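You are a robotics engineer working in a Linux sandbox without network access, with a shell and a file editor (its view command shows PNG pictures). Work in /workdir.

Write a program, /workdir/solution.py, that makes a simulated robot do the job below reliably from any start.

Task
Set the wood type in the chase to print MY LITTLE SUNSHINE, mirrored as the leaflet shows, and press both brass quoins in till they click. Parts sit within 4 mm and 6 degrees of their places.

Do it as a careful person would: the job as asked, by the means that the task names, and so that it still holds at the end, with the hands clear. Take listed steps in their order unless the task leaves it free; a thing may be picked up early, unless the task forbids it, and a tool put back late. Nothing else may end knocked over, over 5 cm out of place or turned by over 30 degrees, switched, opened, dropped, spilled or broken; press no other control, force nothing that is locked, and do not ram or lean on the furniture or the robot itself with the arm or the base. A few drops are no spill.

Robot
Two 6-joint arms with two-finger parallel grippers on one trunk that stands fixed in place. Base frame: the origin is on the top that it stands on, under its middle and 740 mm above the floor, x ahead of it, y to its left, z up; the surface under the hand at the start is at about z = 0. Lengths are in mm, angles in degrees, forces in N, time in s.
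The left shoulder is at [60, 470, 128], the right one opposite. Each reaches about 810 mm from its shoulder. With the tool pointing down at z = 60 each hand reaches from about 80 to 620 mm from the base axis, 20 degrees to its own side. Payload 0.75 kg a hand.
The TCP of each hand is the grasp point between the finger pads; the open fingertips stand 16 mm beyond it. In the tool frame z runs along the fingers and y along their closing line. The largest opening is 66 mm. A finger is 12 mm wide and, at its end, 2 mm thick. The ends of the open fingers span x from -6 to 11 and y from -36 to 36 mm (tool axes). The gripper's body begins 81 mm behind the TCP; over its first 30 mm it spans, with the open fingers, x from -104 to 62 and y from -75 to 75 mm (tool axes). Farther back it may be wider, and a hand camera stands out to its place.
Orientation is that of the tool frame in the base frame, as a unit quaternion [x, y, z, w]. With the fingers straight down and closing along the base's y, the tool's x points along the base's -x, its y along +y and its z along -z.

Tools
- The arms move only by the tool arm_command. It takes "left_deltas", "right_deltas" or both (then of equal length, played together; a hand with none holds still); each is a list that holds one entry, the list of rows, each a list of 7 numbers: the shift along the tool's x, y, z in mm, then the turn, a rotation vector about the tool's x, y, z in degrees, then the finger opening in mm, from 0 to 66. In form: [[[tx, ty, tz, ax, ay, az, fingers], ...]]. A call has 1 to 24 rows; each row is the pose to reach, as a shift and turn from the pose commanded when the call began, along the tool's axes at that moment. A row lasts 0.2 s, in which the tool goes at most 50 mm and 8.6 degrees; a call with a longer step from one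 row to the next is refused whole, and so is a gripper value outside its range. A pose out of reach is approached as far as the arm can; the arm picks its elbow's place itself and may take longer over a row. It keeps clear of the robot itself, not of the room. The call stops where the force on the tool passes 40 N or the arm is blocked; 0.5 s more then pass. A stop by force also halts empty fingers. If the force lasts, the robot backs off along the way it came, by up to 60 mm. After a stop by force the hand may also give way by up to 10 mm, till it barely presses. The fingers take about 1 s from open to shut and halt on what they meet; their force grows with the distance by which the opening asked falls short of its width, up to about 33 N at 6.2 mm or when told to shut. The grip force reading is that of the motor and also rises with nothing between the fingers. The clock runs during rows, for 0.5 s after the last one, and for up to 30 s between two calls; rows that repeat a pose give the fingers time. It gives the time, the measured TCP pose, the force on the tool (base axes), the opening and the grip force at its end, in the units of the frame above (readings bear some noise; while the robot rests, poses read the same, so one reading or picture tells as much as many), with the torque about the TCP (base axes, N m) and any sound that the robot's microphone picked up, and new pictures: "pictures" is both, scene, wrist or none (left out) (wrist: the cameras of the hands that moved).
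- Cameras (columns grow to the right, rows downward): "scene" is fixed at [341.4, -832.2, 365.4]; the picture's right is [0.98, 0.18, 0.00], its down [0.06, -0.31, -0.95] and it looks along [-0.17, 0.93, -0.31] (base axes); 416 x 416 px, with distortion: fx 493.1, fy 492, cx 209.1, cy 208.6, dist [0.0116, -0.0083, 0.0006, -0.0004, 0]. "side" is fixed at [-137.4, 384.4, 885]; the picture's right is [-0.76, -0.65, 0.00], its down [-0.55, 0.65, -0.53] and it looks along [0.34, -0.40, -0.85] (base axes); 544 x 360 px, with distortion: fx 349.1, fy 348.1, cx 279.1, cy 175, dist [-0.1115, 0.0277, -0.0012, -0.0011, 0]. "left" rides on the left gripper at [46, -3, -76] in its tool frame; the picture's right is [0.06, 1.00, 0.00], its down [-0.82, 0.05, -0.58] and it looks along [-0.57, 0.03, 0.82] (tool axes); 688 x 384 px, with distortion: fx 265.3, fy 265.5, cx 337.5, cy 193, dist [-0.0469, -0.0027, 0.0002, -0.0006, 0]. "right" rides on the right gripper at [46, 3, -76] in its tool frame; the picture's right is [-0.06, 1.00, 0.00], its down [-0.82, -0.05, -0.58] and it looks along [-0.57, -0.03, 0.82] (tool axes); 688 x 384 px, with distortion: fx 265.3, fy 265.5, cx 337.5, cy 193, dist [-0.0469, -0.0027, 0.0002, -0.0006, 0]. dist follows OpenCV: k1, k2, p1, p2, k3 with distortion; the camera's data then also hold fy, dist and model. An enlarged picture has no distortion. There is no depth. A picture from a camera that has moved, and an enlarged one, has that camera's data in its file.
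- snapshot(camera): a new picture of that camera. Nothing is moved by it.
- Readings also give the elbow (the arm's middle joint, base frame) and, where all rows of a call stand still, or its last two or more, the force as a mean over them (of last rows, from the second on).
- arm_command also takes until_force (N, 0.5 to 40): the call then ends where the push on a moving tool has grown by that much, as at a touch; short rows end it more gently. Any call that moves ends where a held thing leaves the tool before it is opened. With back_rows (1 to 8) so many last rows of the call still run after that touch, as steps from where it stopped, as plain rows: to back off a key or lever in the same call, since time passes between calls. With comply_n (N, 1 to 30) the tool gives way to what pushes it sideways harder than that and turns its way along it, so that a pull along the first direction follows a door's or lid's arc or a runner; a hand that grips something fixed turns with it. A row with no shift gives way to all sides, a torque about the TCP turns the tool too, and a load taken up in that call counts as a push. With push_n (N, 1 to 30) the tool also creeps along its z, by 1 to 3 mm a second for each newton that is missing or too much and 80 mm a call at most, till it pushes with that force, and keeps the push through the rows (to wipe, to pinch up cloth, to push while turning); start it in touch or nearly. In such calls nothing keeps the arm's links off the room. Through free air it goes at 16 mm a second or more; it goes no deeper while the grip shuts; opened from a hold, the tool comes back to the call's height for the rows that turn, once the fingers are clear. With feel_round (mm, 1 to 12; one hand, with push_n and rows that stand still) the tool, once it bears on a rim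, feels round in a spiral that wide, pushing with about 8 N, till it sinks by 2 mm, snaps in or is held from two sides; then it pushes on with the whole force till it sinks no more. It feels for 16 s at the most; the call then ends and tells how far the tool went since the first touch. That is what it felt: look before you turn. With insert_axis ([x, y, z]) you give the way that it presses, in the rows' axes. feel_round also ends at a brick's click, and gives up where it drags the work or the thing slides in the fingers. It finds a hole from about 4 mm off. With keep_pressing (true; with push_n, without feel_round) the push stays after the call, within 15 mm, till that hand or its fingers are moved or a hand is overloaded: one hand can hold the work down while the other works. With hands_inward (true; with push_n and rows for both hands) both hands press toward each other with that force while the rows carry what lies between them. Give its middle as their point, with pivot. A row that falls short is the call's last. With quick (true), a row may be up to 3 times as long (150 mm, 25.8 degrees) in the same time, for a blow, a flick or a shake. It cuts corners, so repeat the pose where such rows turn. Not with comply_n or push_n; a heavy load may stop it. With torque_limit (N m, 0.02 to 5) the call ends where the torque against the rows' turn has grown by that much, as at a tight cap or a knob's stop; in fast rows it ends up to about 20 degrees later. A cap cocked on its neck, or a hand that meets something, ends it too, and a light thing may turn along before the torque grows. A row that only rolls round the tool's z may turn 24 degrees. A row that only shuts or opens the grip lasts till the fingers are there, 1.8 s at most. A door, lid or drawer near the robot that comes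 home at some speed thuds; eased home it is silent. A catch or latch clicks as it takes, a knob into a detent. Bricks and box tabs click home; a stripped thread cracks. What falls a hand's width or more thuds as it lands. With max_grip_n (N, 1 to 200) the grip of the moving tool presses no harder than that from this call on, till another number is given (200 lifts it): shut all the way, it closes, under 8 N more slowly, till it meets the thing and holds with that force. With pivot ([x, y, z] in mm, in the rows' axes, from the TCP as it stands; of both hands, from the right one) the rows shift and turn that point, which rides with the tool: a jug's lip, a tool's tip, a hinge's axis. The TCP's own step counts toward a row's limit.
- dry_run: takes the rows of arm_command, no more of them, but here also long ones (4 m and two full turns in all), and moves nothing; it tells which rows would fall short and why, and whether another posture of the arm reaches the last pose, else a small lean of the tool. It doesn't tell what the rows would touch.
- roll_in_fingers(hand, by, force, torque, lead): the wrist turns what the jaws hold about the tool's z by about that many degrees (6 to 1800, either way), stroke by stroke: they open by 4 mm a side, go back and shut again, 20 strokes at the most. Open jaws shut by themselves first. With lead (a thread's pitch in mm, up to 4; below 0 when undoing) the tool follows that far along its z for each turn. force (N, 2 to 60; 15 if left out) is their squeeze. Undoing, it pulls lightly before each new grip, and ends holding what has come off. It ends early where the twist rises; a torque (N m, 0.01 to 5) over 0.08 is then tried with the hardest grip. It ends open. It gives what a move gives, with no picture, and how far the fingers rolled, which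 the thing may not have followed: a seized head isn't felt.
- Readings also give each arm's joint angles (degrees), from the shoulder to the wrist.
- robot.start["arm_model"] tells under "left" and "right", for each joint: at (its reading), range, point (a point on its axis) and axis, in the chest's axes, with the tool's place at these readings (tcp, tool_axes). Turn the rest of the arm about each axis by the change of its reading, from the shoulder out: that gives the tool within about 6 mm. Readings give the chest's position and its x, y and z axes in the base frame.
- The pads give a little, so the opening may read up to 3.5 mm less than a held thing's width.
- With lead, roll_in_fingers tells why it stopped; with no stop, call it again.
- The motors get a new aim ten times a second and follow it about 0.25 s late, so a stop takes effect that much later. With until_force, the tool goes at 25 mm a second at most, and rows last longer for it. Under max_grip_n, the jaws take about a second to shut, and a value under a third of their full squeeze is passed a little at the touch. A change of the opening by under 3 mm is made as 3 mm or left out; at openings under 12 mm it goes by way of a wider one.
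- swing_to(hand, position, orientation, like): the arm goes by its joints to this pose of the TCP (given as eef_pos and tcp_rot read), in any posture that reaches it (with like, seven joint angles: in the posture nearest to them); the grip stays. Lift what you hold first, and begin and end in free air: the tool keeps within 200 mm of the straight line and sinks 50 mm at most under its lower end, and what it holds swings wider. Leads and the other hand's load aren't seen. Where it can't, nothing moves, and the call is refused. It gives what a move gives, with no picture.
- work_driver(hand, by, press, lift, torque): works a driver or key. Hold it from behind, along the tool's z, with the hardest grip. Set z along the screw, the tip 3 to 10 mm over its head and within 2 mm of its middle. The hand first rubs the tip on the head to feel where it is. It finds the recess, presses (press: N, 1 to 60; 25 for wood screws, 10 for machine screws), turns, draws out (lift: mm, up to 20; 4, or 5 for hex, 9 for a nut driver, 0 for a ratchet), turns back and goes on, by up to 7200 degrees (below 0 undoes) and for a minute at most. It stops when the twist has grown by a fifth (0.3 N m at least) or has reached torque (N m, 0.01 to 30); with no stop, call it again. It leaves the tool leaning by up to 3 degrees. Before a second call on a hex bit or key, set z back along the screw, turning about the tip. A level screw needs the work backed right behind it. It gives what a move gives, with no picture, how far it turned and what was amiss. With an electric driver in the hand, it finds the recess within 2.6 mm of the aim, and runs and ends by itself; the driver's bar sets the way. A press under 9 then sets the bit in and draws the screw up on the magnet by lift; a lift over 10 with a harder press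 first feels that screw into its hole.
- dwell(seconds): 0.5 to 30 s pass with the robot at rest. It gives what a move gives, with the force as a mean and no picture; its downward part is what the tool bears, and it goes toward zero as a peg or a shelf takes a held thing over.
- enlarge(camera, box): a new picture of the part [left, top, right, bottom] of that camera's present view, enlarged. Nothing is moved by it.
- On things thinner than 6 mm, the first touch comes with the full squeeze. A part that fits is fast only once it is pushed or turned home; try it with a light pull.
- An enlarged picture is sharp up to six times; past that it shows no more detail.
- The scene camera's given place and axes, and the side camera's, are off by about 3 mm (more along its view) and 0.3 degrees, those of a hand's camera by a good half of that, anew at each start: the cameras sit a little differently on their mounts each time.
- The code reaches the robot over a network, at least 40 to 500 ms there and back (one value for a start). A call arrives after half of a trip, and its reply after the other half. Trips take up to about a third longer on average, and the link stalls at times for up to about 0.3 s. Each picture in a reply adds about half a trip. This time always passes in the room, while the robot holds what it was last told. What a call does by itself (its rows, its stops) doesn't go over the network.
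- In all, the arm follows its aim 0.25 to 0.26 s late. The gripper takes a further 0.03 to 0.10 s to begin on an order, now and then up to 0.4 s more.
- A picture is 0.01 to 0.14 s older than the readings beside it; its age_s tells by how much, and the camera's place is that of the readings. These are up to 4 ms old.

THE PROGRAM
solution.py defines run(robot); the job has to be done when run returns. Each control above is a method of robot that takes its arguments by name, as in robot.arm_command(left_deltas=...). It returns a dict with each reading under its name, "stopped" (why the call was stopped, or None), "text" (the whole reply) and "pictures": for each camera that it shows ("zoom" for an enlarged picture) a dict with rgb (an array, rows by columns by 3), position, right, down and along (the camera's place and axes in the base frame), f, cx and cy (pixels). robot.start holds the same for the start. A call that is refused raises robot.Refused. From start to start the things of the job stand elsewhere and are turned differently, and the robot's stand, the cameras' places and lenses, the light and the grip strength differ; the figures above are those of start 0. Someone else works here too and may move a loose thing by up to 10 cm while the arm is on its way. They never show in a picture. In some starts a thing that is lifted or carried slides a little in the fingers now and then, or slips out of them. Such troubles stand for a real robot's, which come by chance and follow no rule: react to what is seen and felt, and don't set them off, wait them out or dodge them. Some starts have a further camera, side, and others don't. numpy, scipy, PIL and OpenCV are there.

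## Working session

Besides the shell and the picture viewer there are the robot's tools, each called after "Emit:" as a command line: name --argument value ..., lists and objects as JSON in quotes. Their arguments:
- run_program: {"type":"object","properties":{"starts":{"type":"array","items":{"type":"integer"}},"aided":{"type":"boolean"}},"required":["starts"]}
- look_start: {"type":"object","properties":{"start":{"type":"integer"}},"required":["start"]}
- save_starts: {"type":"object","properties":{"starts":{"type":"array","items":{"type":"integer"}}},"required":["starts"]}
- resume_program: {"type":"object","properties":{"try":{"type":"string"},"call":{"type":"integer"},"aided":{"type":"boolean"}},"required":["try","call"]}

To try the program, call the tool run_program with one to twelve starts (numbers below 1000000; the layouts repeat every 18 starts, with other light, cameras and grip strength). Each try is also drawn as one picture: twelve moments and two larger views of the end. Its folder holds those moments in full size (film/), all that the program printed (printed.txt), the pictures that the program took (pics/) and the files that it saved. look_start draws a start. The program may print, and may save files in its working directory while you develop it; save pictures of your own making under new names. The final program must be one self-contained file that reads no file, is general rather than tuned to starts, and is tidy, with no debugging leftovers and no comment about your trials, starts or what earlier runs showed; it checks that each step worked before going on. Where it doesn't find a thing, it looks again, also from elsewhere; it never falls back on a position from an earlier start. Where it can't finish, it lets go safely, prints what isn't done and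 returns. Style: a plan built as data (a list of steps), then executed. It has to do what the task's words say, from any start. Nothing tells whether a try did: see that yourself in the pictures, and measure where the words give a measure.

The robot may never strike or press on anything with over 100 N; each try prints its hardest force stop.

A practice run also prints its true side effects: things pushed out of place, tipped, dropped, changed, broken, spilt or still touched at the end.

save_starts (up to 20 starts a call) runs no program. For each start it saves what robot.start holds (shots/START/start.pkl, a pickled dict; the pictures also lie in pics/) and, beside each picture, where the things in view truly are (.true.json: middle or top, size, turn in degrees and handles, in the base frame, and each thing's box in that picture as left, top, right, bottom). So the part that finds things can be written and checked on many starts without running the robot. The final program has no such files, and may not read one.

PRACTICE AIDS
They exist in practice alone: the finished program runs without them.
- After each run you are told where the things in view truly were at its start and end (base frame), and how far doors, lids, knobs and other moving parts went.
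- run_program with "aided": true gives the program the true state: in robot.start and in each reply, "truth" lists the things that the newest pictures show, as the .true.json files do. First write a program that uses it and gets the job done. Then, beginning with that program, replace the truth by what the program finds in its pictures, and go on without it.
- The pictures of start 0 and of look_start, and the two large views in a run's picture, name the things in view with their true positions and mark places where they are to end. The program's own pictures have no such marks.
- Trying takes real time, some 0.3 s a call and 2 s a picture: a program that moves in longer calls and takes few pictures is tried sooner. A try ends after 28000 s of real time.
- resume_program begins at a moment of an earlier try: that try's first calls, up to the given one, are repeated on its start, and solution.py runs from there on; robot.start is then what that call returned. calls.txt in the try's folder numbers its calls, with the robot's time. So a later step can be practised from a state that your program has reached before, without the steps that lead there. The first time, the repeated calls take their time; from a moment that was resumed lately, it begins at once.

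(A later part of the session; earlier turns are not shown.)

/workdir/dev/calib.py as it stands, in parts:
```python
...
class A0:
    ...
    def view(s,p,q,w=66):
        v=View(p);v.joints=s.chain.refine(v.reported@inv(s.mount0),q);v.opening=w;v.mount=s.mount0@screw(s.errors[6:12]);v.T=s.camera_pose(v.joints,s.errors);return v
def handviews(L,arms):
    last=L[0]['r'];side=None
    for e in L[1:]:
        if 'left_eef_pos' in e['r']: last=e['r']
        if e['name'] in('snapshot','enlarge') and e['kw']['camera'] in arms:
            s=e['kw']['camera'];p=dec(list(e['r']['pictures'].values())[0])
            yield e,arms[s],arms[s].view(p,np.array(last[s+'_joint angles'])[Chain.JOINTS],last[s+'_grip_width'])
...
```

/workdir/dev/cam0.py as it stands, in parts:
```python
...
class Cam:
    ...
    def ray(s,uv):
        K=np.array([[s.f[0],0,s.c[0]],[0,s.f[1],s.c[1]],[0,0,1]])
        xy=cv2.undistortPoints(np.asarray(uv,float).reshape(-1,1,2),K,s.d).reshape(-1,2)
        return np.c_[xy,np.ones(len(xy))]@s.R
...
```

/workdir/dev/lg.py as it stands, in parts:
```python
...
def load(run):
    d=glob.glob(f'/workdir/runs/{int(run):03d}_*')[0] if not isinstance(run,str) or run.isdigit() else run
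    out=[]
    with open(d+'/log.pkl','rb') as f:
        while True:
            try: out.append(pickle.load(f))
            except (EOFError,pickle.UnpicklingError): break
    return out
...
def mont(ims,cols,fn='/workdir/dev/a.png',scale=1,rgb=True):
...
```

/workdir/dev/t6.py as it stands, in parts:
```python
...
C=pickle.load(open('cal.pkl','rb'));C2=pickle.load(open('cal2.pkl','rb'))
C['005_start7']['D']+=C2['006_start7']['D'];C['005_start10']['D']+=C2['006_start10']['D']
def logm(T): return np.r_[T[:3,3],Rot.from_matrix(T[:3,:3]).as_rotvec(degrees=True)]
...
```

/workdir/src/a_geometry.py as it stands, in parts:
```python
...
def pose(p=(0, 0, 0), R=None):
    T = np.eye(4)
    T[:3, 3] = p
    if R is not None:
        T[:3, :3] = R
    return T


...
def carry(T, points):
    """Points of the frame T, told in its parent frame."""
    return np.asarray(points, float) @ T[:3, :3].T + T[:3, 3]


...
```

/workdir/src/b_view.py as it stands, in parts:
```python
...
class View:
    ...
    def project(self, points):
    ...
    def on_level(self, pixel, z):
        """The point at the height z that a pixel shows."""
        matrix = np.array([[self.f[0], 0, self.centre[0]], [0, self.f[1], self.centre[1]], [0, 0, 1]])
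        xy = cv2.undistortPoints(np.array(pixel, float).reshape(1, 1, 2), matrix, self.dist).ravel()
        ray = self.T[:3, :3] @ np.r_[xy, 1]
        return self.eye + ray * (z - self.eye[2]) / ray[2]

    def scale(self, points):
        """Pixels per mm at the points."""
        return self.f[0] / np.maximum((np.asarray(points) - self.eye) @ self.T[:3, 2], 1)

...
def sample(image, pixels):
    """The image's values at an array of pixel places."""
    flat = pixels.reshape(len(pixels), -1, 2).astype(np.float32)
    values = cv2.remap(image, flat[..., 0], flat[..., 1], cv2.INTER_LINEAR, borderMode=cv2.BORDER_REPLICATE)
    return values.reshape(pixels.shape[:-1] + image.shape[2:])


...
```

```bash
cd /workdir; cat src/b_view.py src/c_chase.py
```

```text
# ======================================================================================
# Pictures
# ======================================================================================

# The outline of a finger as the hand camera sees it: tool x, distance behind the pad, tool z.
FINGER_OUTLINE = [(-16, 0, -56), (-2, 0, 16), (8.3, 0, 16), (8.3, 2, 16), (24, 2, -45)]
KNUCKLE_SLOPE = -0.65


class View:
    """A picture with its camera's pose. For a hand camera also its mount and the opening."""

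    def __init__(self, picture):
        self.rgb = picture["rgb"]
        axes = np.array([picture["right"], picture["down"], picture["along"]]).T
        self.reported = pose(picture["position"], Rotation.from_matrix(axes).as_matrix())
        self.T = self.reported
        self.f = np.array([picture["f"], picture.get("fy", picture["f"])], float)
        self.centre = np.array([picture["cx"], picture["cy"]], float)
        self.dist = np.array(picture.get("dist", np.zeros(5)), float)
        self.size = np.array(self.rgb.shape[1::-1])
        self.mount = self.opening = self.joints = None
        self.blockers = []

    @property
    def eye(self):
        return self.T[:3, 3]

    @property
    def tool(self):
        return self.T @ inv(self.mount)

    @cached_property
    def smooth(self):
        return cv2.GaussianBlur(self.rgb.astype(np.float32), (0, 0), 0.8)

    @cached_property
    def tones(self):
        """Brightness, redness and yellowness on a log scale; a shadow changes only the first."""
        r, g, b = cv2.split(np.log(self.smooth + 6))
        return cv2.merge([(r + g + b) / 3, r - g, g - b])

    def project(self, points):
        local = (np.asarray(points, float) - self.eye) @ self.T[:3, :3]
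        xy = local[..., :2] / np.maximum(local[..., 2:], 1e-3)
        if self.dist.any():
            k1, k2, p1, p2, k3 = self.dist
            x, y = xy[..., 0], xy[..., 1]
            rr = np.minimum(x * x + y * y, 3.5)
            gain = 1 + rr * (k1 + rr * (k2 + rr * k3))
            xy = np.stack([x * gain + 2 * p1 * x * y + p2 * (rr + 2 * x * x),
                           y * gain + 2 * p2 * x * y + p1 * (rr + 2 * y * y)], -1)
        return xy * self.f + self.centre

    def on_level(self, pixel, z):
        """The point at the height z that a pixel shows."""
        matrix = np.array([[self.f[0], 0, self.centre[0]], [0, self.f[1], self.centre[1]], [0, 0, 1]])
        xy = cv2.undistortPoints(np.array(pixel, float).reshape(1, 1, 2), matrix, self.dist).ravel()
        ray = self.T[:3, :3] @ np.r_[xy, 1]
        return self.eye + ray * (z - self.eye[2]) / ray[2]

    def scale(self, points):
        """Pixels per mm at the points."""
        return self.f[0] / np.maximum((np.asarray(points) - self.eye) @ self.T[:3, 2], 1)

    def shows(self, points, margin=0.015):
        """Which points are in the picture and hidden neither by the fingers nor by a blocker."""
        pixels = self.project(points)
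        seen = (pixels > 3).all(-1) & (pixels < self.size - 4).all(-1)
        seen &= (np.asarray(points) - self.eye) @ self.T[:3, 2] > 20
        if self.mount is not None:
            seen &= ~behind_fingers(self.mount[:3, 3], self.opening, carry(inv(self.tool), points), margin)
        for T, half in self.blockers:
            seen &= ~box_hides(T, half, self.eye, points)
        return seen


def behind_fingers(eye, opening, points, margin):
    """Which points (tool frame) the fingers hide from the hand camera at eye."""
    ray = points - eye
    depth = np.maximum(ray[..., 2], 1e-3)
    a, b = ray[..., 0] / depth, ray[..., 1] / depth
    hidden = np.zeros(a.shape, bool)
    for side in (-1, 1):
        corners = [np.array([x - eye[0], opening / 2 + y - side * eye[1]]) / (z - eye[2])
                   for x, y, z in FINGER_OUTLINE]
        within = []
        for p, q in zip(corners, corners[1:]):
            along = unit(q - p)
            within.append(along[0] * (side * b - p[1]) - along[1] * (a - p[0]) > -margin)
        hidden |= within[0] & ((within[1] & within[2] & within[3]) | (a < KNUCKLE_SLOPE + margin))
    return hidden


def sample(image, pixels):
    """The image's values at an array of pixel places."""
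    flat = pixels.reshape(len(pixels), -1, 2).astype(np.float32)
    values = cv2.remap(image, flat[..., 0], flat[..., 1], cv2.INTER_LINEAR, borderMode=cv2.BORDER_REPLICATE)
    return values.reshape(pixels.shape[:-1] + image.shape[2:])


def find_edges(view, points, tangents, outward, reach, strength):
    """Looks for an edge up to reach mm beside each point of a model's outline.

    strength turns the change of the tones per pixel, going outward, into a score.
    Gives the pixels found, the directions searched and the scores."""
    pixels = view.project(points)
    along = unit(view.project(points + 0.5 * tangents) - pixels)
    across = np.stack([-along[:, 1], along[:, 0]], -1)
    across *= np.where(((view.project(points + 0.5 * outward) - pixels) * across).sum(1) < 0, -1, 1)[:, None]
    scale = view.scale(points)
    strip = np.linspace(-0.8, 0.8, 5)[:, None] * (scale[:, None] * along)[:, None, None]

    def profiles(image, middles, offsets):
        places = (middles[:, None] + offsets[..., None] * across[:, None])[:, :, None] + strip
        return np.gradient(sample(image, places).mean(2), axis=1)

    steps = np.linspace(-1, 1, 41)
    span = np.maximum(reach * scale, 2.5)[:, None]
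    scores = strength(profiles(view.tones, pixels, span * steps) / (span[..., None] / 20))
    best = (scores * (1 - 0.3 * steps ** 2)).argmax(1)
    found = pixels + across * span * steps[best, None]
    score = scores[np.arange(len(best)), best] * (best > 0) * (best < 40)
    if reach < 2:
        near = np.linspace(-3, 3, 25)[None]
        change = (profiles(view.smooth, found, near) ** 2).sum(-1) + 1e-9
        weight = np.maximum(change / change.max(1, keepdims=True) - 0.4, 0)
        found = found + across * ((weight * near).sum(1) / weight.sum(1))[:, None]
    return found, across, score


def adjust(misfit, x, spread, weights, tolerance):
    """Robust least squares for x, held toward zero by its spread. Gives x and its information."""
    prior = np.diag(1 / np.square(spread))
    for _ in range(3):
        r, J = slope(misfit, x)
        for _ in range(2):
            w = weights / (1 + (r / tolerance / 1.5) ** 2) / tolerance ** 2
            information = J.T @ (J * w[:, None])
            step = -np.linalg.solve(information + prior, J.T @ (w * r) + prior @ x)
            x, r = x + step, r + J @ step
    return x, information


# ======================================================================================
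# The chase: finding it in a picture, and using it as the gauge for both arms
# ======================================================================================

Sighting = namedtuple("Sighting", "T information share count")


def chase_outline(eye, fine):
    """Points on the chase's edges, with tangents, outward directions and the change of tone there."""
    rows = []

    def add(axis, at, low, high, outward, redder, wall=0.0, z=0.0):
        facing = (eye[axis] - at) * outward
        tone = (0, redder, 0)
        if wall and facing > 0:
            if not fine:
                z -= wall
            elif facing / eye[2] * wall < 1:
                return
            else:
                tone = (-0.4, 0, 0)
        for t in np.arange(low + 2, high - 1.9, 3):
            point = (at, t, z) if axis == 0 else (t, at, z)
            rows.append((point, (Y, X)[axis], (X, Y)[axis] * outward, tone))

    (wide, long), (inner_wide, inner_long) = CHASE_HALF, CHASE_INNER_HALF
    for s, (middle, end) in zip((1, -1), CHANNELS):
        add(0, s * wide, -long, long, s, 1, FRAME_HEIGHT, FRAME_LIP)
        add(1, s * long, -wide, wide, s, 1, FRAME_HEIGHT, FRAME_LIP)
        add(0, s * inner_wide, -inner_long, inner_long, s, -1)
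        add(0, middle - CHANNEL_HALF, -inner_long, end, 1, -1, CHANNEL_DEPTH)
        add(0, middle + CHANNEL_HALF, -inner_long, end, -1, -1, CHANNEL_DEPTH)
        add(1, end, middle - CHANNEL_HALF, middle + CHANNEL_HALF, -1, -1, CHANNEL_DEPTH)
        add(1, -inner_long, s * 40 - 4, s * 40 + 4, 1, 1)
    add(1, inner_long, -inner_wide, inner_wide, 1, -1)
    add(1, -inner_long, -12, 12, 1, 1)
    return [np.array(column, float) for column in zip(*rows)]


def spot_chase(view):
    """Roughly where the blue-green frame with its brown furniture lies in a picture."""
    xs, ys = np.arange(40, 480, 2.0), np.arange(-300, 300, 2.0)
    points = grid(xs, ys, CHASE_TOP)
    seen = view.shows(points)
    if seen.sum() < 500:
        return None
    red = sample(view.tones, view.project(points))[..., 1]
    red = (np.clip(red - np.median(red[seen]), -0.3, 0.3) * seen).astype(np.float32)
    patch = grid(np.arange(-110, 111, 2), np.arange(-140, 141, 2), 0)
    best, T = -np.inf, None
    for yaw in range(-30, 31, 2):
        x, y, _ = np.moveaxis(patch @ rot(Z * yaw), -1, 0)
        model = np.zeros(x.shape, np.float32)
        model[(abs(x) < CHASE_HALF[0]) & (abs(y) < CHASE_HALF[1])] = -1
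        model[(abs(x) < CHASE_INNER_HALF[0]) & (abs(y) < CHASE_INNER_HALF[1])] = 0.7
        for middle, end in CHANNELS:
            model[(abs(x - middle) < CHANNEL_HALF) & (y > -CHASE_INNER_HALF[1]) & (y < end)] = -0.3
        match = cv2.filter2D(red, -1, model, borderType=cv2.BORDER_CONSTANT)
        if match.max() > best:
            i, j = np.unravel_index(match.argmax(), match.shape)
            best, T = match.max(), pose(points[i, j], rot(Z * yaw))
    return T


def fit_chase(view, guess, reaches=(8, 6, 4, 2.5, 1.5, 1.2), spread=(30, 30, 15, 4, 4, 6)):
    """Fits the chase's edges in a picture, beginning at the guess."""
    x, T = np.zeros(6), guess
    for reach in reaches:
        points, tangents, outward, tone = chase_outline(carry(inv(T), view.eye), reach < 2)
        seen = view.shows(carry(T, points))
        if seen.sum() < 30:
            return None
        points, tone, R = points[seen], tone[seen], T[:3, :3]
        found, across, score = find_edges(view, carry(T, points), tangents[seen] @ R.T, outward[seen] @ R.T,
                                          reach, lambda change: (change * tone[:, None]).sum(-1))
        scale = view.scale(carry(T, points))
        weights = np.clip(score / 0.03, 0, 1) ** 2

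        def misfit(x):
            return ((view.project(carry(guess @ screw(x), points)) - found) * across).sum(1)

        x, information = adjust(misfit, x, spread, weights, np.maximum(0.15 * reach * scale, 0.4))
        T = guess @ screw(x)
    good = (np.abs(misfit(x)) < np.maximum(1, 0.45 * scale)) & (weights > 0.3)
    return Sighting(T, information, good.mean(), good.sum())


class Gauge:
    """Learns the errors of the joint readings and camera mounts from pictures of the chase."""

    # Per arm: six joint offsets, the camera's mount, the arm's foot. Then the chase: x, y, yaw.
    ARM_SPREAD = [1.5, 1, 1, 3, 2, 3] + [1.5] * 3 + [0.25] * 3 + [0.5] * 3 + [0.05] * 3
    SPREAD = np.array(ARM_SPREAD * 2 + [30, 30, 5])

    def __init__(self, arms, chase):
        self.arms, self.guess = arms, chase
        self.x = np.zeros(len(self.SPREAD))
        self.records = []

    @property
    def chase(self):
        return self._chase(self.x)

    def _chase(self, x):
        return self.guess @ pose((x[-3], x[-2], 0), rot(Z * x[-1]))

    def _errors(self, x, arm):
        return x[:-3].reshape(2, -1)[self.arms.index(arm)]

    def add(self, arm, view, sighting):
        root = np.linalg.cholesky(sighting.information / sighting.count + 1e-9 * np.eye(6)).T
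        self.records.append((arm, view.joints, inv(view.T) @ sighting.T, root))

    def _misfit(self, x, record):
        arm, joints, seen, root = record
        camera = arm.camera_pose(joints, self._errors(x, arm))
        return root @ unscrew(inv(camera @ seen) @ self._chase(x))

    def solve(self):
        """Updates both arms. Gives each picture's misfit, about in pixels."""
        for _ in range(4):
            A = np.diag(1 / self.SPREAD ** 2)
            b, sizes = A @ self.x, []
            for record in self.records:
                r, J = slope(lambda x: self._misfit(x, record), self.x)
                sizes.append(np.linalg.norm(r))
                w = 8 / (1 + (sizes[-1] / max(1.5, np.median(sizes))) ** 2)
                A, b = A + w * J.T @ J, b + w * J.T @ r
            self.x = self.x - np.linalg.solve(A, b)
        for arm in self.arms:
            arm.errors = self._errors(self.x, arm)
        return np.array([np.linalg.norm(self._misfit(self.x, record)) for record in self.records])
```

```bash
cd /workdir; cat dev/base.py dev/lg.py dev/mk.py dev/calib.py
```

```text
import numpy as np, cv2, pickle, os, time
from scipy.spatial.transform import Rotation as Rot
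LOG=[]
class Rec:
    def __init__(s,robot): s.r=robot; s.start=robot.start; s.Refused=robot.Refused; s.n=0; s.tag=''; s.f=open('log.pkl','wb'); s.put('start',{},robot.start)
    def put(s,name,kw,r):
        d=dict(r); d['pictures']={c:{**{k:v for k,v in p.items() if k!='rgb'},'png':cv2.imencode('.png',p['rgb'][:,:,::-1])[1]} for c,p in (r.get('pictures') or {}).items()}
        pickle.dump(dict(n=s.n,name=name,kw=kw,tag=s.tag,r=d,wall=time.time()),s.f); s.f.flush(); s.n+=1
    def __getattr__(s,name):
        def f(**kw):
            r=getattr(s.r,name)(**kw); s.put(name,kw,r); return r
        return f
def pose(p,R):
    T=np.eye(4);T[:3,:3]=R;T[:3,3]=p;return T
def down(yaw=0,pitch=0):
    return (Rot.from_euler('z',yaw,degrees=True)*Rot.from_euler('y',pitch,degrees=True)*Rot.from_quat([0,1,0,0])).as_matrix()
class Arm:
    def __init__(s,robot,side): s.robot=robot;s.side=side;s.grip=66.;s.take(robot.start);s.cmd=s.T.copy()
    def take(s,r):
        s.r=r;s.T=pose(r[s.side+'_eef_pos'],Rot.from_quat(r[s.side+'_tcp_rot']).as_matrix());s.q=np.array(r[s.side+'_joint angles']);s.F=np.array(r[s.side+'_ft_force']);return r
    def swing(s,T,**kw):
        s.take(s.robot.swing_to(hand=s.side,position=T[:3,3].tolist(),orientation=Rot.from_matrix(T[:3,:3]).as_quat().tolist(),**kw));s.cmd=T.copy()
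    def move(s,T,grip=None,step=40,hold=0,**kw):
        if grip is not None:s.grip=grip
        while True:
            D=np.linalg.inv(s.cmd)@T;rv=Rot.from_matrix(D[:3,:3]).as_rotvec(degrees=True)
            n=max(1,int(np.ceil(max(np.linalg.norm(D[:3,3])/step,np.linalg.norm(rv)/8))))
            m=min(n,24-hold)
            rows=[[*(D[:3,3]*k/n),*(rv*k/n),s.grip] for k in range(1,m+1)]
            rows+=[rows[-1]]*hold
            r=s.take(s.robot.arm_command(**{s.side+'_deltas':[np.array(rows).tolist()]},**kw))
            s.cmd=s.cmd@pose(D[:3,3]*m/n,Rot.from_rotvec(rv*m/n,degrees=True).as_matrix())
            if r['stopped']: print('STOP',r['stopped'],r['text'][:300])
            if m==n or r['stopped']: return r
    def snap(s): return s.robot.snapshot(camera=s.side)['pictures'][s.side]
    def zoom(s,box): return s.robot.enlarge(camera=s.side,box=box)['pictures']['zoom']
import pickle, numpy as np, cv2, glob
np.set_printoptions(suppress=True,precision=2,linewidth=200)
def load(run):
    d=glob.glob(f'/workdir/runs/{int(run):03d}_*')[0] if not isinstance(run,str) or run.isdigit() else run
    out=[]
    with open(d+'/log.pkl','rb') as f:
        while True:
            try: out.append(pickle.load(f))
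            except (EOFError,pickle.UnpicklingError): break
    return out
def dec(p):
    q={k:v for k,v in p.items() if k!='png'}; q['rgb']=cv2.imdecode(p['png'],1)[:,:,::-1].copy(); return q
def pics(L,tag=None):
    return [(e,c,dec(p)) for e in L if tag is None or e['tag']==tag for c,p in e['r']['pictures'].items()]
def mont(ims,cols,fn='/workdir/dev/a.png',scale=1,rgb=True):
    ims=[np.ascontiguousarray(i if i.ndim==3 else np.dstack([i]*3)) for i in ims]
    H=max(i.shape[0] for i in ims);W=max(i.shape[1] for i in ims)
    ims=[cv2.copyMakeBorder(i,0,H-i.shape[0],0,W-i.shape[1],0) for i in ims]
    while len(ims)%cols: ims.append(ims[0]*0)
    M=np.vstack([np.hstack(ims[i:i+cols]) for i in range(0,len(ims),cols)])
    if scale!=1: M=cv2.resize(M,None,fx=scale,fy=scale,interpolation=cv2.INTER_AREA if scale<1 else cv2.INTER_CUBIC)
    cv2.imwrite(fn,M[:,:,::-1] if rgb else M)
import glob,sys
src=''.join(open(f).read() for f in sorted(glob.glob('/workdir/src/*.py')))
open('/workdir/dev/sol.py','w').write(src)
from lg import *;from sol import *
class A0:
    def __init__(s,start,side):
        s.side=side;s.chain=Chain(start,side);s.errors=np.zeros(18)
        T=pose(start[side+'_eef_pos'],Rotation.from_quat(start[side+'_tcp_rot']).as_matrix())
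        p=start['pictures'][side];s.mount0=inv(T)@View(dec(p)).reported
    def camera_pose(s,q,e): return screw(e[12:])@s.chain.forward(q+e[:6])@s.mount0@screw(e[6:12])
    def view(s,p,q,w=66):
        v=View(p);v.joints=s.chain.refine(v.reported@inv(s.mount0),q);v.opening=w;v.mount=s.mount0@screw(s.errors[6:12]);v.T=s.camera_pose(v.joints,s.errors);return v
def handviews(L,arms):
    last=L[0]['r'];side=None
    for e in L[1:]:
        if 'left_eef_pos' in e['r']: last=e['r']
        if e['name'] in('snapshot','enlarge') and e['kw']['camera'] in arms:
            s=e['kw']['camera'];p=dec(list(e['r']['pictures'].values())[0])
            yield e,arms[s],arms[s].view(p,np.array(last[s+'_joint angles'])[Chain.JOINTS],last[s+'_grip_width'])
if __name__=='__main__':
  out={}
  for run,c in (('005_start7',(250,0)),('005_start10',(250,0)),('005_start4',(300,-50))):
    L=load('/workdir/runs/'+run);arms={s:A0(L[0]['r'],s) for s in('left','right')}
    g=Gauge(list(arms.values()),pose((*c,CHASE_TOP)));recs=[]
    for e,a,v in handviews(L,arms):
        f=fit_chase(v,spot_chase(v))
        if f and f.share>.6 and f.count>150: g.add(a,v,f)
    allr=g.records
    for sub in (6,1):
        g.records=allr[::sub];g.x[:]=0;r=g.solve();g.records=allr;ra=np.array([np.linalg.norm(g._misfit(g.x,k)) for k in allr])
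        print(run,len(r),np.percentile(r,[50,90,100]),'all',np.percentile(ra,[50,90,100]),unscrew(g.chase))
        for a in arms.values(): print('   ',a.errors)
    out[run[4:]]={s:a.errors for s,a in arms.items()}
  pickle.dump(out,open('errs.pkl','wb'))
```

```bash
cd /workdir; cat dev/e3.py; cat dev/e4.py; cat dev/tr.py; cat shots/0/*side*.true.json | head -c 1500; ls shots/0 shots/0/pics
```

```text
def run(robot):
    robot=Rec(robot)
    rng=np.random.default_rng(1)
    A={'left':Arm(robot,'left'),'right':Arm(robot,'right')}
    K={s:Kin(robot.start,s) for s in A}
    home={'left':pose([250,360,250],down()),'right':pose([250,-360,250],down())}
    for s in A: A[s].swing(home[s])
    parts=[(t['name'].split()[1],t['centre'][0],t['centre'][1],t['tilt']) for t in robot.snapshot(camera='side')['truth']]
    if abs(parts[0][1]-382)<2: parts+=[('e',207,-260,0),('heart',196,311,0),('o',378,161,0),('r',378,271,0),('a',318,216,0),('q',330,106,90),('q',363,-170,90)]
    else: parts+=[('heart',266,318,0),('o',374,162,0),('r',374,272,0),('a',315,216,0),('q',449,75,90),('q',391,-132,90)]
    def go(a,T):
        q=K[a.side].ik(T,a.q[J])
        body=app(T,np.array([[x,y,z] for x in(-104,62) for y in(-75,75) for z in (-81,-130)]))
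        if (body[:,0]-body[:,2]*.5).max()>470 or body[:,0].min()<50 or body[:,2].min()<60: return False
        if np.linalg.norm(body[:,:2]-[60,470*np.sign(T[1,3])],axis=1).min()<100: return False
        if np.linalg.norm(K[a.side].fk(q)[:3,3]-T[:3,3])>1 or q[2]<15 or abs(q[5])>165 or abs(q[3])>80 or q[4]>120 or q[4]<15: return False
        a.swing(T,like=[q[0],q[1],0,*q[2:]]);a.take(robot.dwell(seconds=0.5));return True
    for s in A:
        a=A[s]
        for name,x,y,tilt in sorted(parts,key=lambda p:p[2]):
            if (y>0)!=(s=='left'): continue
            n=0;y0=rng.uniform(0,60)
            for yaw in ([y0-30,y0+60,y0-120,y0+150,0,45,-45]):
                if n>=(4 if tilt else 2): break
                Rm=down(yaw,0 if tilt or n else 15);P=np.array([x,y,20.])
                T=pose(P-Rm@np.array([-35 if tilt else -20,0,75]),Rm)
                if T[2,3]<75: T[2,3]=75
                robot.tag=f'{name},{x},{y},{tilt}'
                if not go(a,T): continue
                n+=1;p=a.snap();uv=Cam(p).proj(P);a.zoom([int(uv[0]-70),int(uv[1]-50),int(uv[0]+70),int(uv[1]+50)])
        robot.tag='chase'
        for k in range(16):
            T=pose([250+rng.choice([-24,24])+rng.uniform(-8,8),rng.uniform(-70,60),rng.uniform(62,90)],Rot.from_rotvec(rng.normal(0,5,3),degrees=True).as_matrix()@down(rng.choice([-90,90,0])))
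            if go(a,T): a.snap();a.zoom([170,5,510,195])
        a.swing(home[s])
def app(T,P): return P@T[:3,:3].T+T[:3,3]
def run(robot):
    robot=Rec(robot)
    rng=np.random.default_rng(1)
    A={'left':Arm(robot,'left'),'right':Arm(robot,'right')}
    K={s:Kin(robot.start,s) for s in A}
    home={'left':pose([250,360,250],down()),'right':pose([250,-360,250],down())}
    for s in A: A[s].swing(home[s])
    robot.tag='shape';a=A['right']
    for yaw in (0,-90):
        a.swing(pose([260,-100,70],down(yaw)));a.take(robot.dwell(seconds=2))
        uv=Cam(robot.start['pictures']['scene']).proj([260,-100,170]);robot.enlarge(camera='scene',box=[int(uv[0]-110),int(uv[1]-110),int(uv[0]+110),int(uv[1]+110)])
    a.swing(home['right'])
    for s,p in (('right',[250,-30,110]),('right',[300,-280,110]),('left',[280,0,110])):
        a=A[s];k=K[s];a.swing(pose(p,down(0)));q0=k.ik(a.cmd,a.q[J]);robot.tag='id'
        def cmd(qs):
            rows=[]
            for q in qs:
                D=np.linalg.inv(a.cmd)@k.fk(q);rows.append([*D[:3,3],*Rot.from_matrix(D[:3,:3]).as_rotvec(degrees=True),66])
            robot.tag=('id',s,np.array(qs));a.take(robot.arm_command(**{s+'_deltas':[np.array(rows).tolist()]}));a.cmd=k.fk(qs[-1])
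        h=np.array([.25,1.2,.7,.25,.3,.25])
        for lev in (3,0,-3,0,1.5,1.7,2,1,0,-1,-1.5,-1.7,-2,0):
            q=q0+h*lev*[1,-.6,1,1,1,1] if False else q0+h*lev*np.array([1,1,-1,1,1,1])
            prev=k.ik(a.cmd,q0);cmd([prev+(q-prev)*t for t in (.34,.67,1)] if abs(q-prev).max()>1 else [q])
            for n in range(6): robot.tag=('id',s,None);a.take(robot.dwell(seconds=.5))
        a.swing(home[s])
import json,glob
import numpy as np
names=set()
for s in range(18):
    T={}
    for c in ['scene','side','left','right']:
        d=json.load(open(f'shots/{s}/pics/000_{c}.true.json'))
        for t in d['things']:
            T[(t['name'],tuple(t['centre']))]=t
            names.add((t['name'],tuple(t['size'])))
        if set(d)-{'things','time_s'}: print(d.keys())
    P=np.array([t['centre'] for t in T.values()])
    D=np.linalg.norm(P[:,None,:2]-P[None,:,:2],axis=2)+np.eye(len(P))*999
    print(s,len(T),'minsep %.0f'%D.min(),'xr',P[:,0].min(),P[:,0].max(),'yr',P[:,1].min(),P[:,1].max(),'tilted:',[(t['name'].split()[1],t['centre'],t['yaw'],t['tilt'],t['foot_top_z']) for t in T.values() if t['tilt']])
for n in sorted(names): print(n)
shots/0:
pics
start.pkl

shots/0/pics:
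000_left.json
000_left.png
000_left.true.json
000_right.json
000_right.png
000_right.true.json
000_scene.json
000_scene.png
000_scene.true.json
000_side.json
000_side.png
000_side.true.jsoncat: 'shots/0/*side*.true.json': No such file or directory
```

View /workdir/start0/pics/000_side.png

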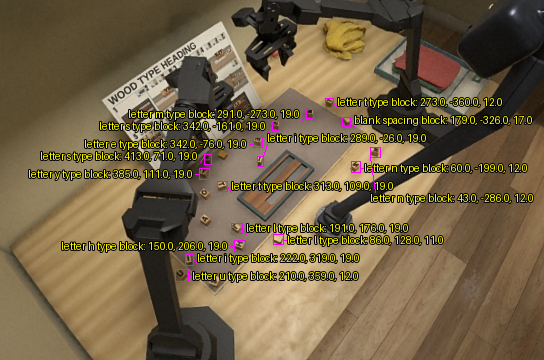

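View /workdir/start0/pics/000_left.png

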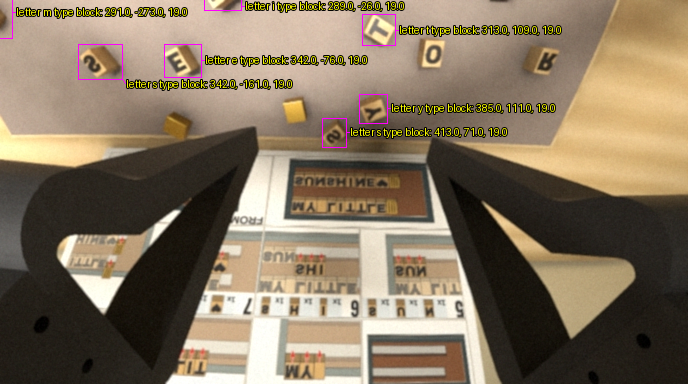

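```bash
cd /workdir/dev; python mk.py; cat > t10.py <<'E'
from calib import *
errs=pickle.load(open('errs.pkl','rb'))
def views(run):
    L=load('/workdir/runs/'+run);arms={s:A0(L[0]['r'],s) for s in('left','right')}
    for s in arms: arms[s].errors=errs[run[4:]][s]
    return L,list(handviews(L,arms))
if __name__=='__main__':
    for run in ('006_start7','006_start10'):
        L,V=views(run)
        ims=[];seen=set()
        for e,a,v in V:
            if e['name']=='enlarge' and e['tag']!='chase':
                im=v.rgb[:,153:535].copy();cv2.putText(im,e['tag'].split(',')[0]+' %d'%e['n'],(5,30),0,1,(255,0,0),2);ims.append(im)
        print(len(ims))
        mont(ims,10,fn='a.png' if run.endswith('7') else 'b.png',scale=.4)
        print(L[5]['r'].get('truth',[None])[:2])
E
python t10.py
```

```text
53
[{'name': 'letter m type block', 'centre': [382.0, -358.0, 10.0], 'size': [19.0, 22.0, 23.0], 'yaw': -62.0, 'tilt': 90, 'foot_top_z': [0.0, 19.0]}, {'name': 'letter y type block', 'centre': [462.0, 66.0, 19.0], 'size': [18.0, 22.0, 23.0], 'yaw': -39.0, 'tilt': 0, 'foot_top_z': [7.0, 30.0]}]
48
[{'name': 'letter m type block', 'centre': [330.0, -352.0, 15.0], 'size': [19.0, 22.0, 23.0], 'yaw': -153.0, 'tilt': 30, 'foot_top_z': [0.0, 31.0]}, {'name': 'letter y type block', 'centre': [407.0, -52.0, 19.0], 'size': [18.0, 22.0, 23.0], 'yaw': 90.0, 'tilt': 0, 'foot_top_z': [7.0, 30.0]}]
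```

View /workdir/dev/a.png

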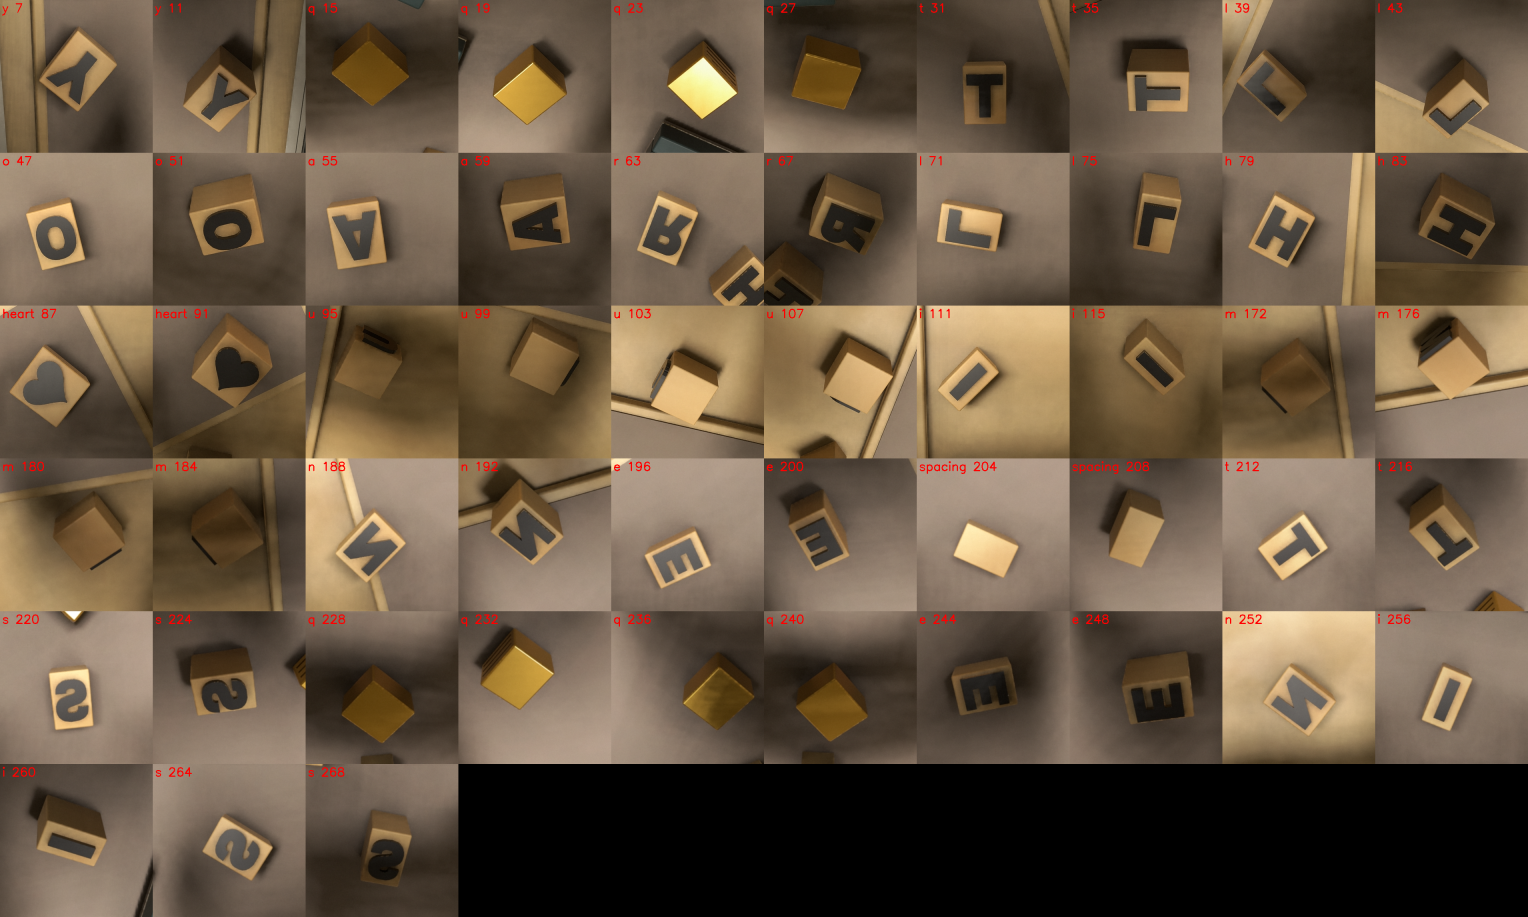

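View /workdir/dev/a.png

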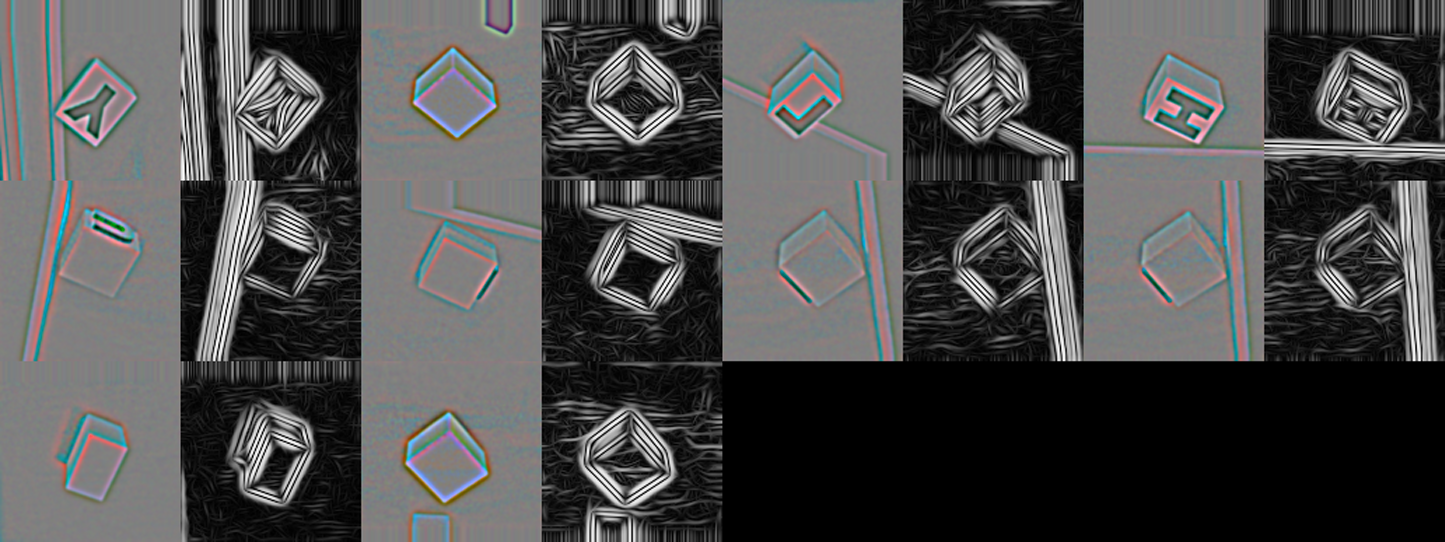

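```bash
cd /workdir/dev; cat > p1.py <<'E'
from t10 import *
import time
from numpy.lib.stride_tricks import sliding_window_view
TONE_WEIGHTS=np.array([1,2.5,1.5],np.float32)
EDGE_AXES=np.array([(a,(a+1)%3,(a+2)%3) for a in range(3) for _ in range(4)])
EDGE_ALONG=np.eye(3)[EDGE_AXES[:,0]]
EDGE_FACES=np.eye(3)[EDGE_AXES[:,1:]]*np.array(list(itertools.product((-1,1),repeat=2))*3)[...,None]  # 12,2,3
RES=2.0;ND=24
def edge_maps(view,middle,reach):
    k=view.scale(middle)/RES
    size=int((reach+26)*RES)
    steps=np.arange(-size,size+1)*k
    pixels=view.project(middle)+np.stack(np.meshgrid(steps,steps),-1)
    t=sample(cv2.GaussianBlur(view.tones,(0,0),0.55*k),pixels)*TONE_WEIGHTS
    gx,gy=cv2.Sobel(t,-1,1,0,scale=1/8),cv2.Sobel(t,-1,0,1,scale=1/8)
    u,v=np.meshgrid(np.arange(-6,7),np.arange(-6,7))
    maps=[]
    for a in np.arange(ND)*np.pi/ND:
        c,s=np.cos(a),np.sin(a)
        def line(off,l=3.):
            ker=np.exp(-.5*((u*c+v*s)/l)**2-.5*((v*c-u*s-off)/.5)**2);return (ker/ker.sum()).astype(np.float32)
        ac=np.linalg.norm(cv2.filter2D(gy*np.float32(c)-gx*np.float32(s),-1,line(0)),axis=2)
        al=cv2.filter2D(np.linalg.norm(gx*np.float32(c)+gy*np.float32(s),axis=2),-1,line(0))
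        ridge=np.maximum(ac-cv2.filter2D(ac,-1,(line(-2.2,.6)+line(2.2,.6))/2),0)
        maps.append(ridge**2/(ridge**2+(0.003+.7*al)**2))
    maps=np.array(maps)*((pixels>0)&(pixels<view.size-1)).all(-1)
    return maps,k,size
def search(view,middle,Rs,halves,zs,reach,keep=6):
    maps,k,size=edge_maps(view,middle,reach)
    maps=np.array([cv2.GaussianBlur(np.maximum(m,.8*cv2.dilate(m,np.ones((3,3)))),(0,0),.5) for m in maps])
    maps=(maps*255).astype(np.uint8)
    r=int(reach*RES)
    windows=sliding_window_view(maps,(2*r+1,2*r+1),axis=(1,2))
    px=view.project(middle);ray=middle-view.eye
    P=view.eye+ray*((zs-view.eye[2])/ray[2])[:,None]
    eye=np.einsum('nij,ni->nj',Rs,view.eye-P)
    facing=np.einsum('efj,nj->nef',EDGE_FACES,eye)-np.einsum('efj,nj->nef',abs(EDGE_FACES),halves)
    facing/=np.linalg.norm(eye,axis=1)[:,None,None]
    mid=(EDGE_FACES.sum(1))[None]*(halves[:,None]-.15)
    along=EDGE_ALONG[None]*halves[:,None]
    ends=view.project(P[:,None,None]+np.einsum('nij,nekj->neki',Rs,np.stack([mid-along,mid+along],2)))
    ends=(ends-px)/k+size-r
    d=ends[:,:,1]-ends[:,:,0];ln=np.linalg.norm(d,axis=-1)/RES
    w=ln*(facing.max(-1)>0)*np.where(facing.min(-1)>0,np.clip(facing.min(-1)/.1,0,1),1)
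    o=np.round(np.arctan2(d[...,1],d[...,0])/np.pi*ND).astype(int)%ND
    pts=np.round(ends[:,:,:1]+d[:,:,None]*np.array([.2,.5,.8])[:,None]).astype(int).clip(0,2*(size-r))
    w=w.astype(np.float32);best=np.zeros(len(Rs));at=np.zeros(len(Rs),int)
    for i in range(0,len(Rs),100):
        s=slice(i,i+100)
        e=windows[o[s,:,None],pts[s,...,1],pts[s,...,0]].sum(2,dtype=np.uint16).reshape(len(w[s]),12,-1)
        sc=(w[s,None]@e.astype(np.float32))[:,0]/765/(w[s].sum(1)[:,None]+25)
        best[s]=sc.max(1);at[s]=sc.argmax(1)
    out=[]
    for i in np.argsort(-best)[:keep]:
        sh=(np.array(divmod(at[i],2*r+1))[::-1]-r)*k
        out.append((best[i],pose(view.on_level(px+sh,zs[i]),Rs[i]),halves[i]))
    return out
def flat(levels):
    Rs,H,zs=[],[],[]
    for z in levels:
        for w in (12,14,16,18,20):
            for half,top in (((w/2,11,10.6),180),((10.5,11,w/2),180)):
                for yaw in range(0,top,4):
                    Rs.append(rot(Z*yaw));H.append(half);zs.append(z+half[2])
    return np.array(Rs),np.array(H),np.array(zs)
def drawbox(im,v,T,half,col=(0,255,0)):
    eye=carry(inv(T),v.eye)
    for al,f in zip(EDGE_ALONG,EDGE_FACES):
        if (f@eye-abs(f)@half).max()>0:
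            m=f.sum(0)*half;p=v.project(carry(T,[m-al*half,m+al*half]))
            cv2.line(im,*[tuple(int(x) for x in q*16) for q in p],col,1,cv2.LINE_AA,4)
def crop(im,v,m,mm=24,px=150):
    c=v.project(m);s=v.scale(m)*mm*2/px
    return cv2.warpAffine(im,np.array([[s,0,c[0]-s*px/2],[0,s,c[1]-s*px/2]]),(px,px),flags=cv2.INTER_AREA|cv2.WARP_INVERSE_MAP)
if __name__=='__main__':
  res=[]
  for run in ('006_start7','006_start10'):
    L,V=views(run);ims=[]
    for e,a,v in V:
        if e['name']=='enlarge' and e['tag']!='chase':
            n,x,y,tl=e['tag'].split(',');m=np.array([float(x),float(y),15])
            z=7 if -88<m[0]-250<222 and abs(m[1])<335 else 0;m[2]=z+10
            H=flat([z]);t0=time.time();o=search(v,m,*H,8)
            res.append((run,e['n'],n,tl,z,o))
            im=v.rgb.copy();drawbox(im,v,*o[0][1:]);im=crop(im,v,m);cv2.putText(im,'%s %.2f'%(n,o[0][0]),(2,12),0,.45,(255,0,0),1);ims.append(im)
    print(time.time()-t0)
    mont(ims,11,fn='a.png' if run.endswith('7') else 'b.png')
  pickle.dump(res,open('p1.pkl','wb'))
E
python p1.py
```

```text
0.12322735786437988
0.11661005020141602
```

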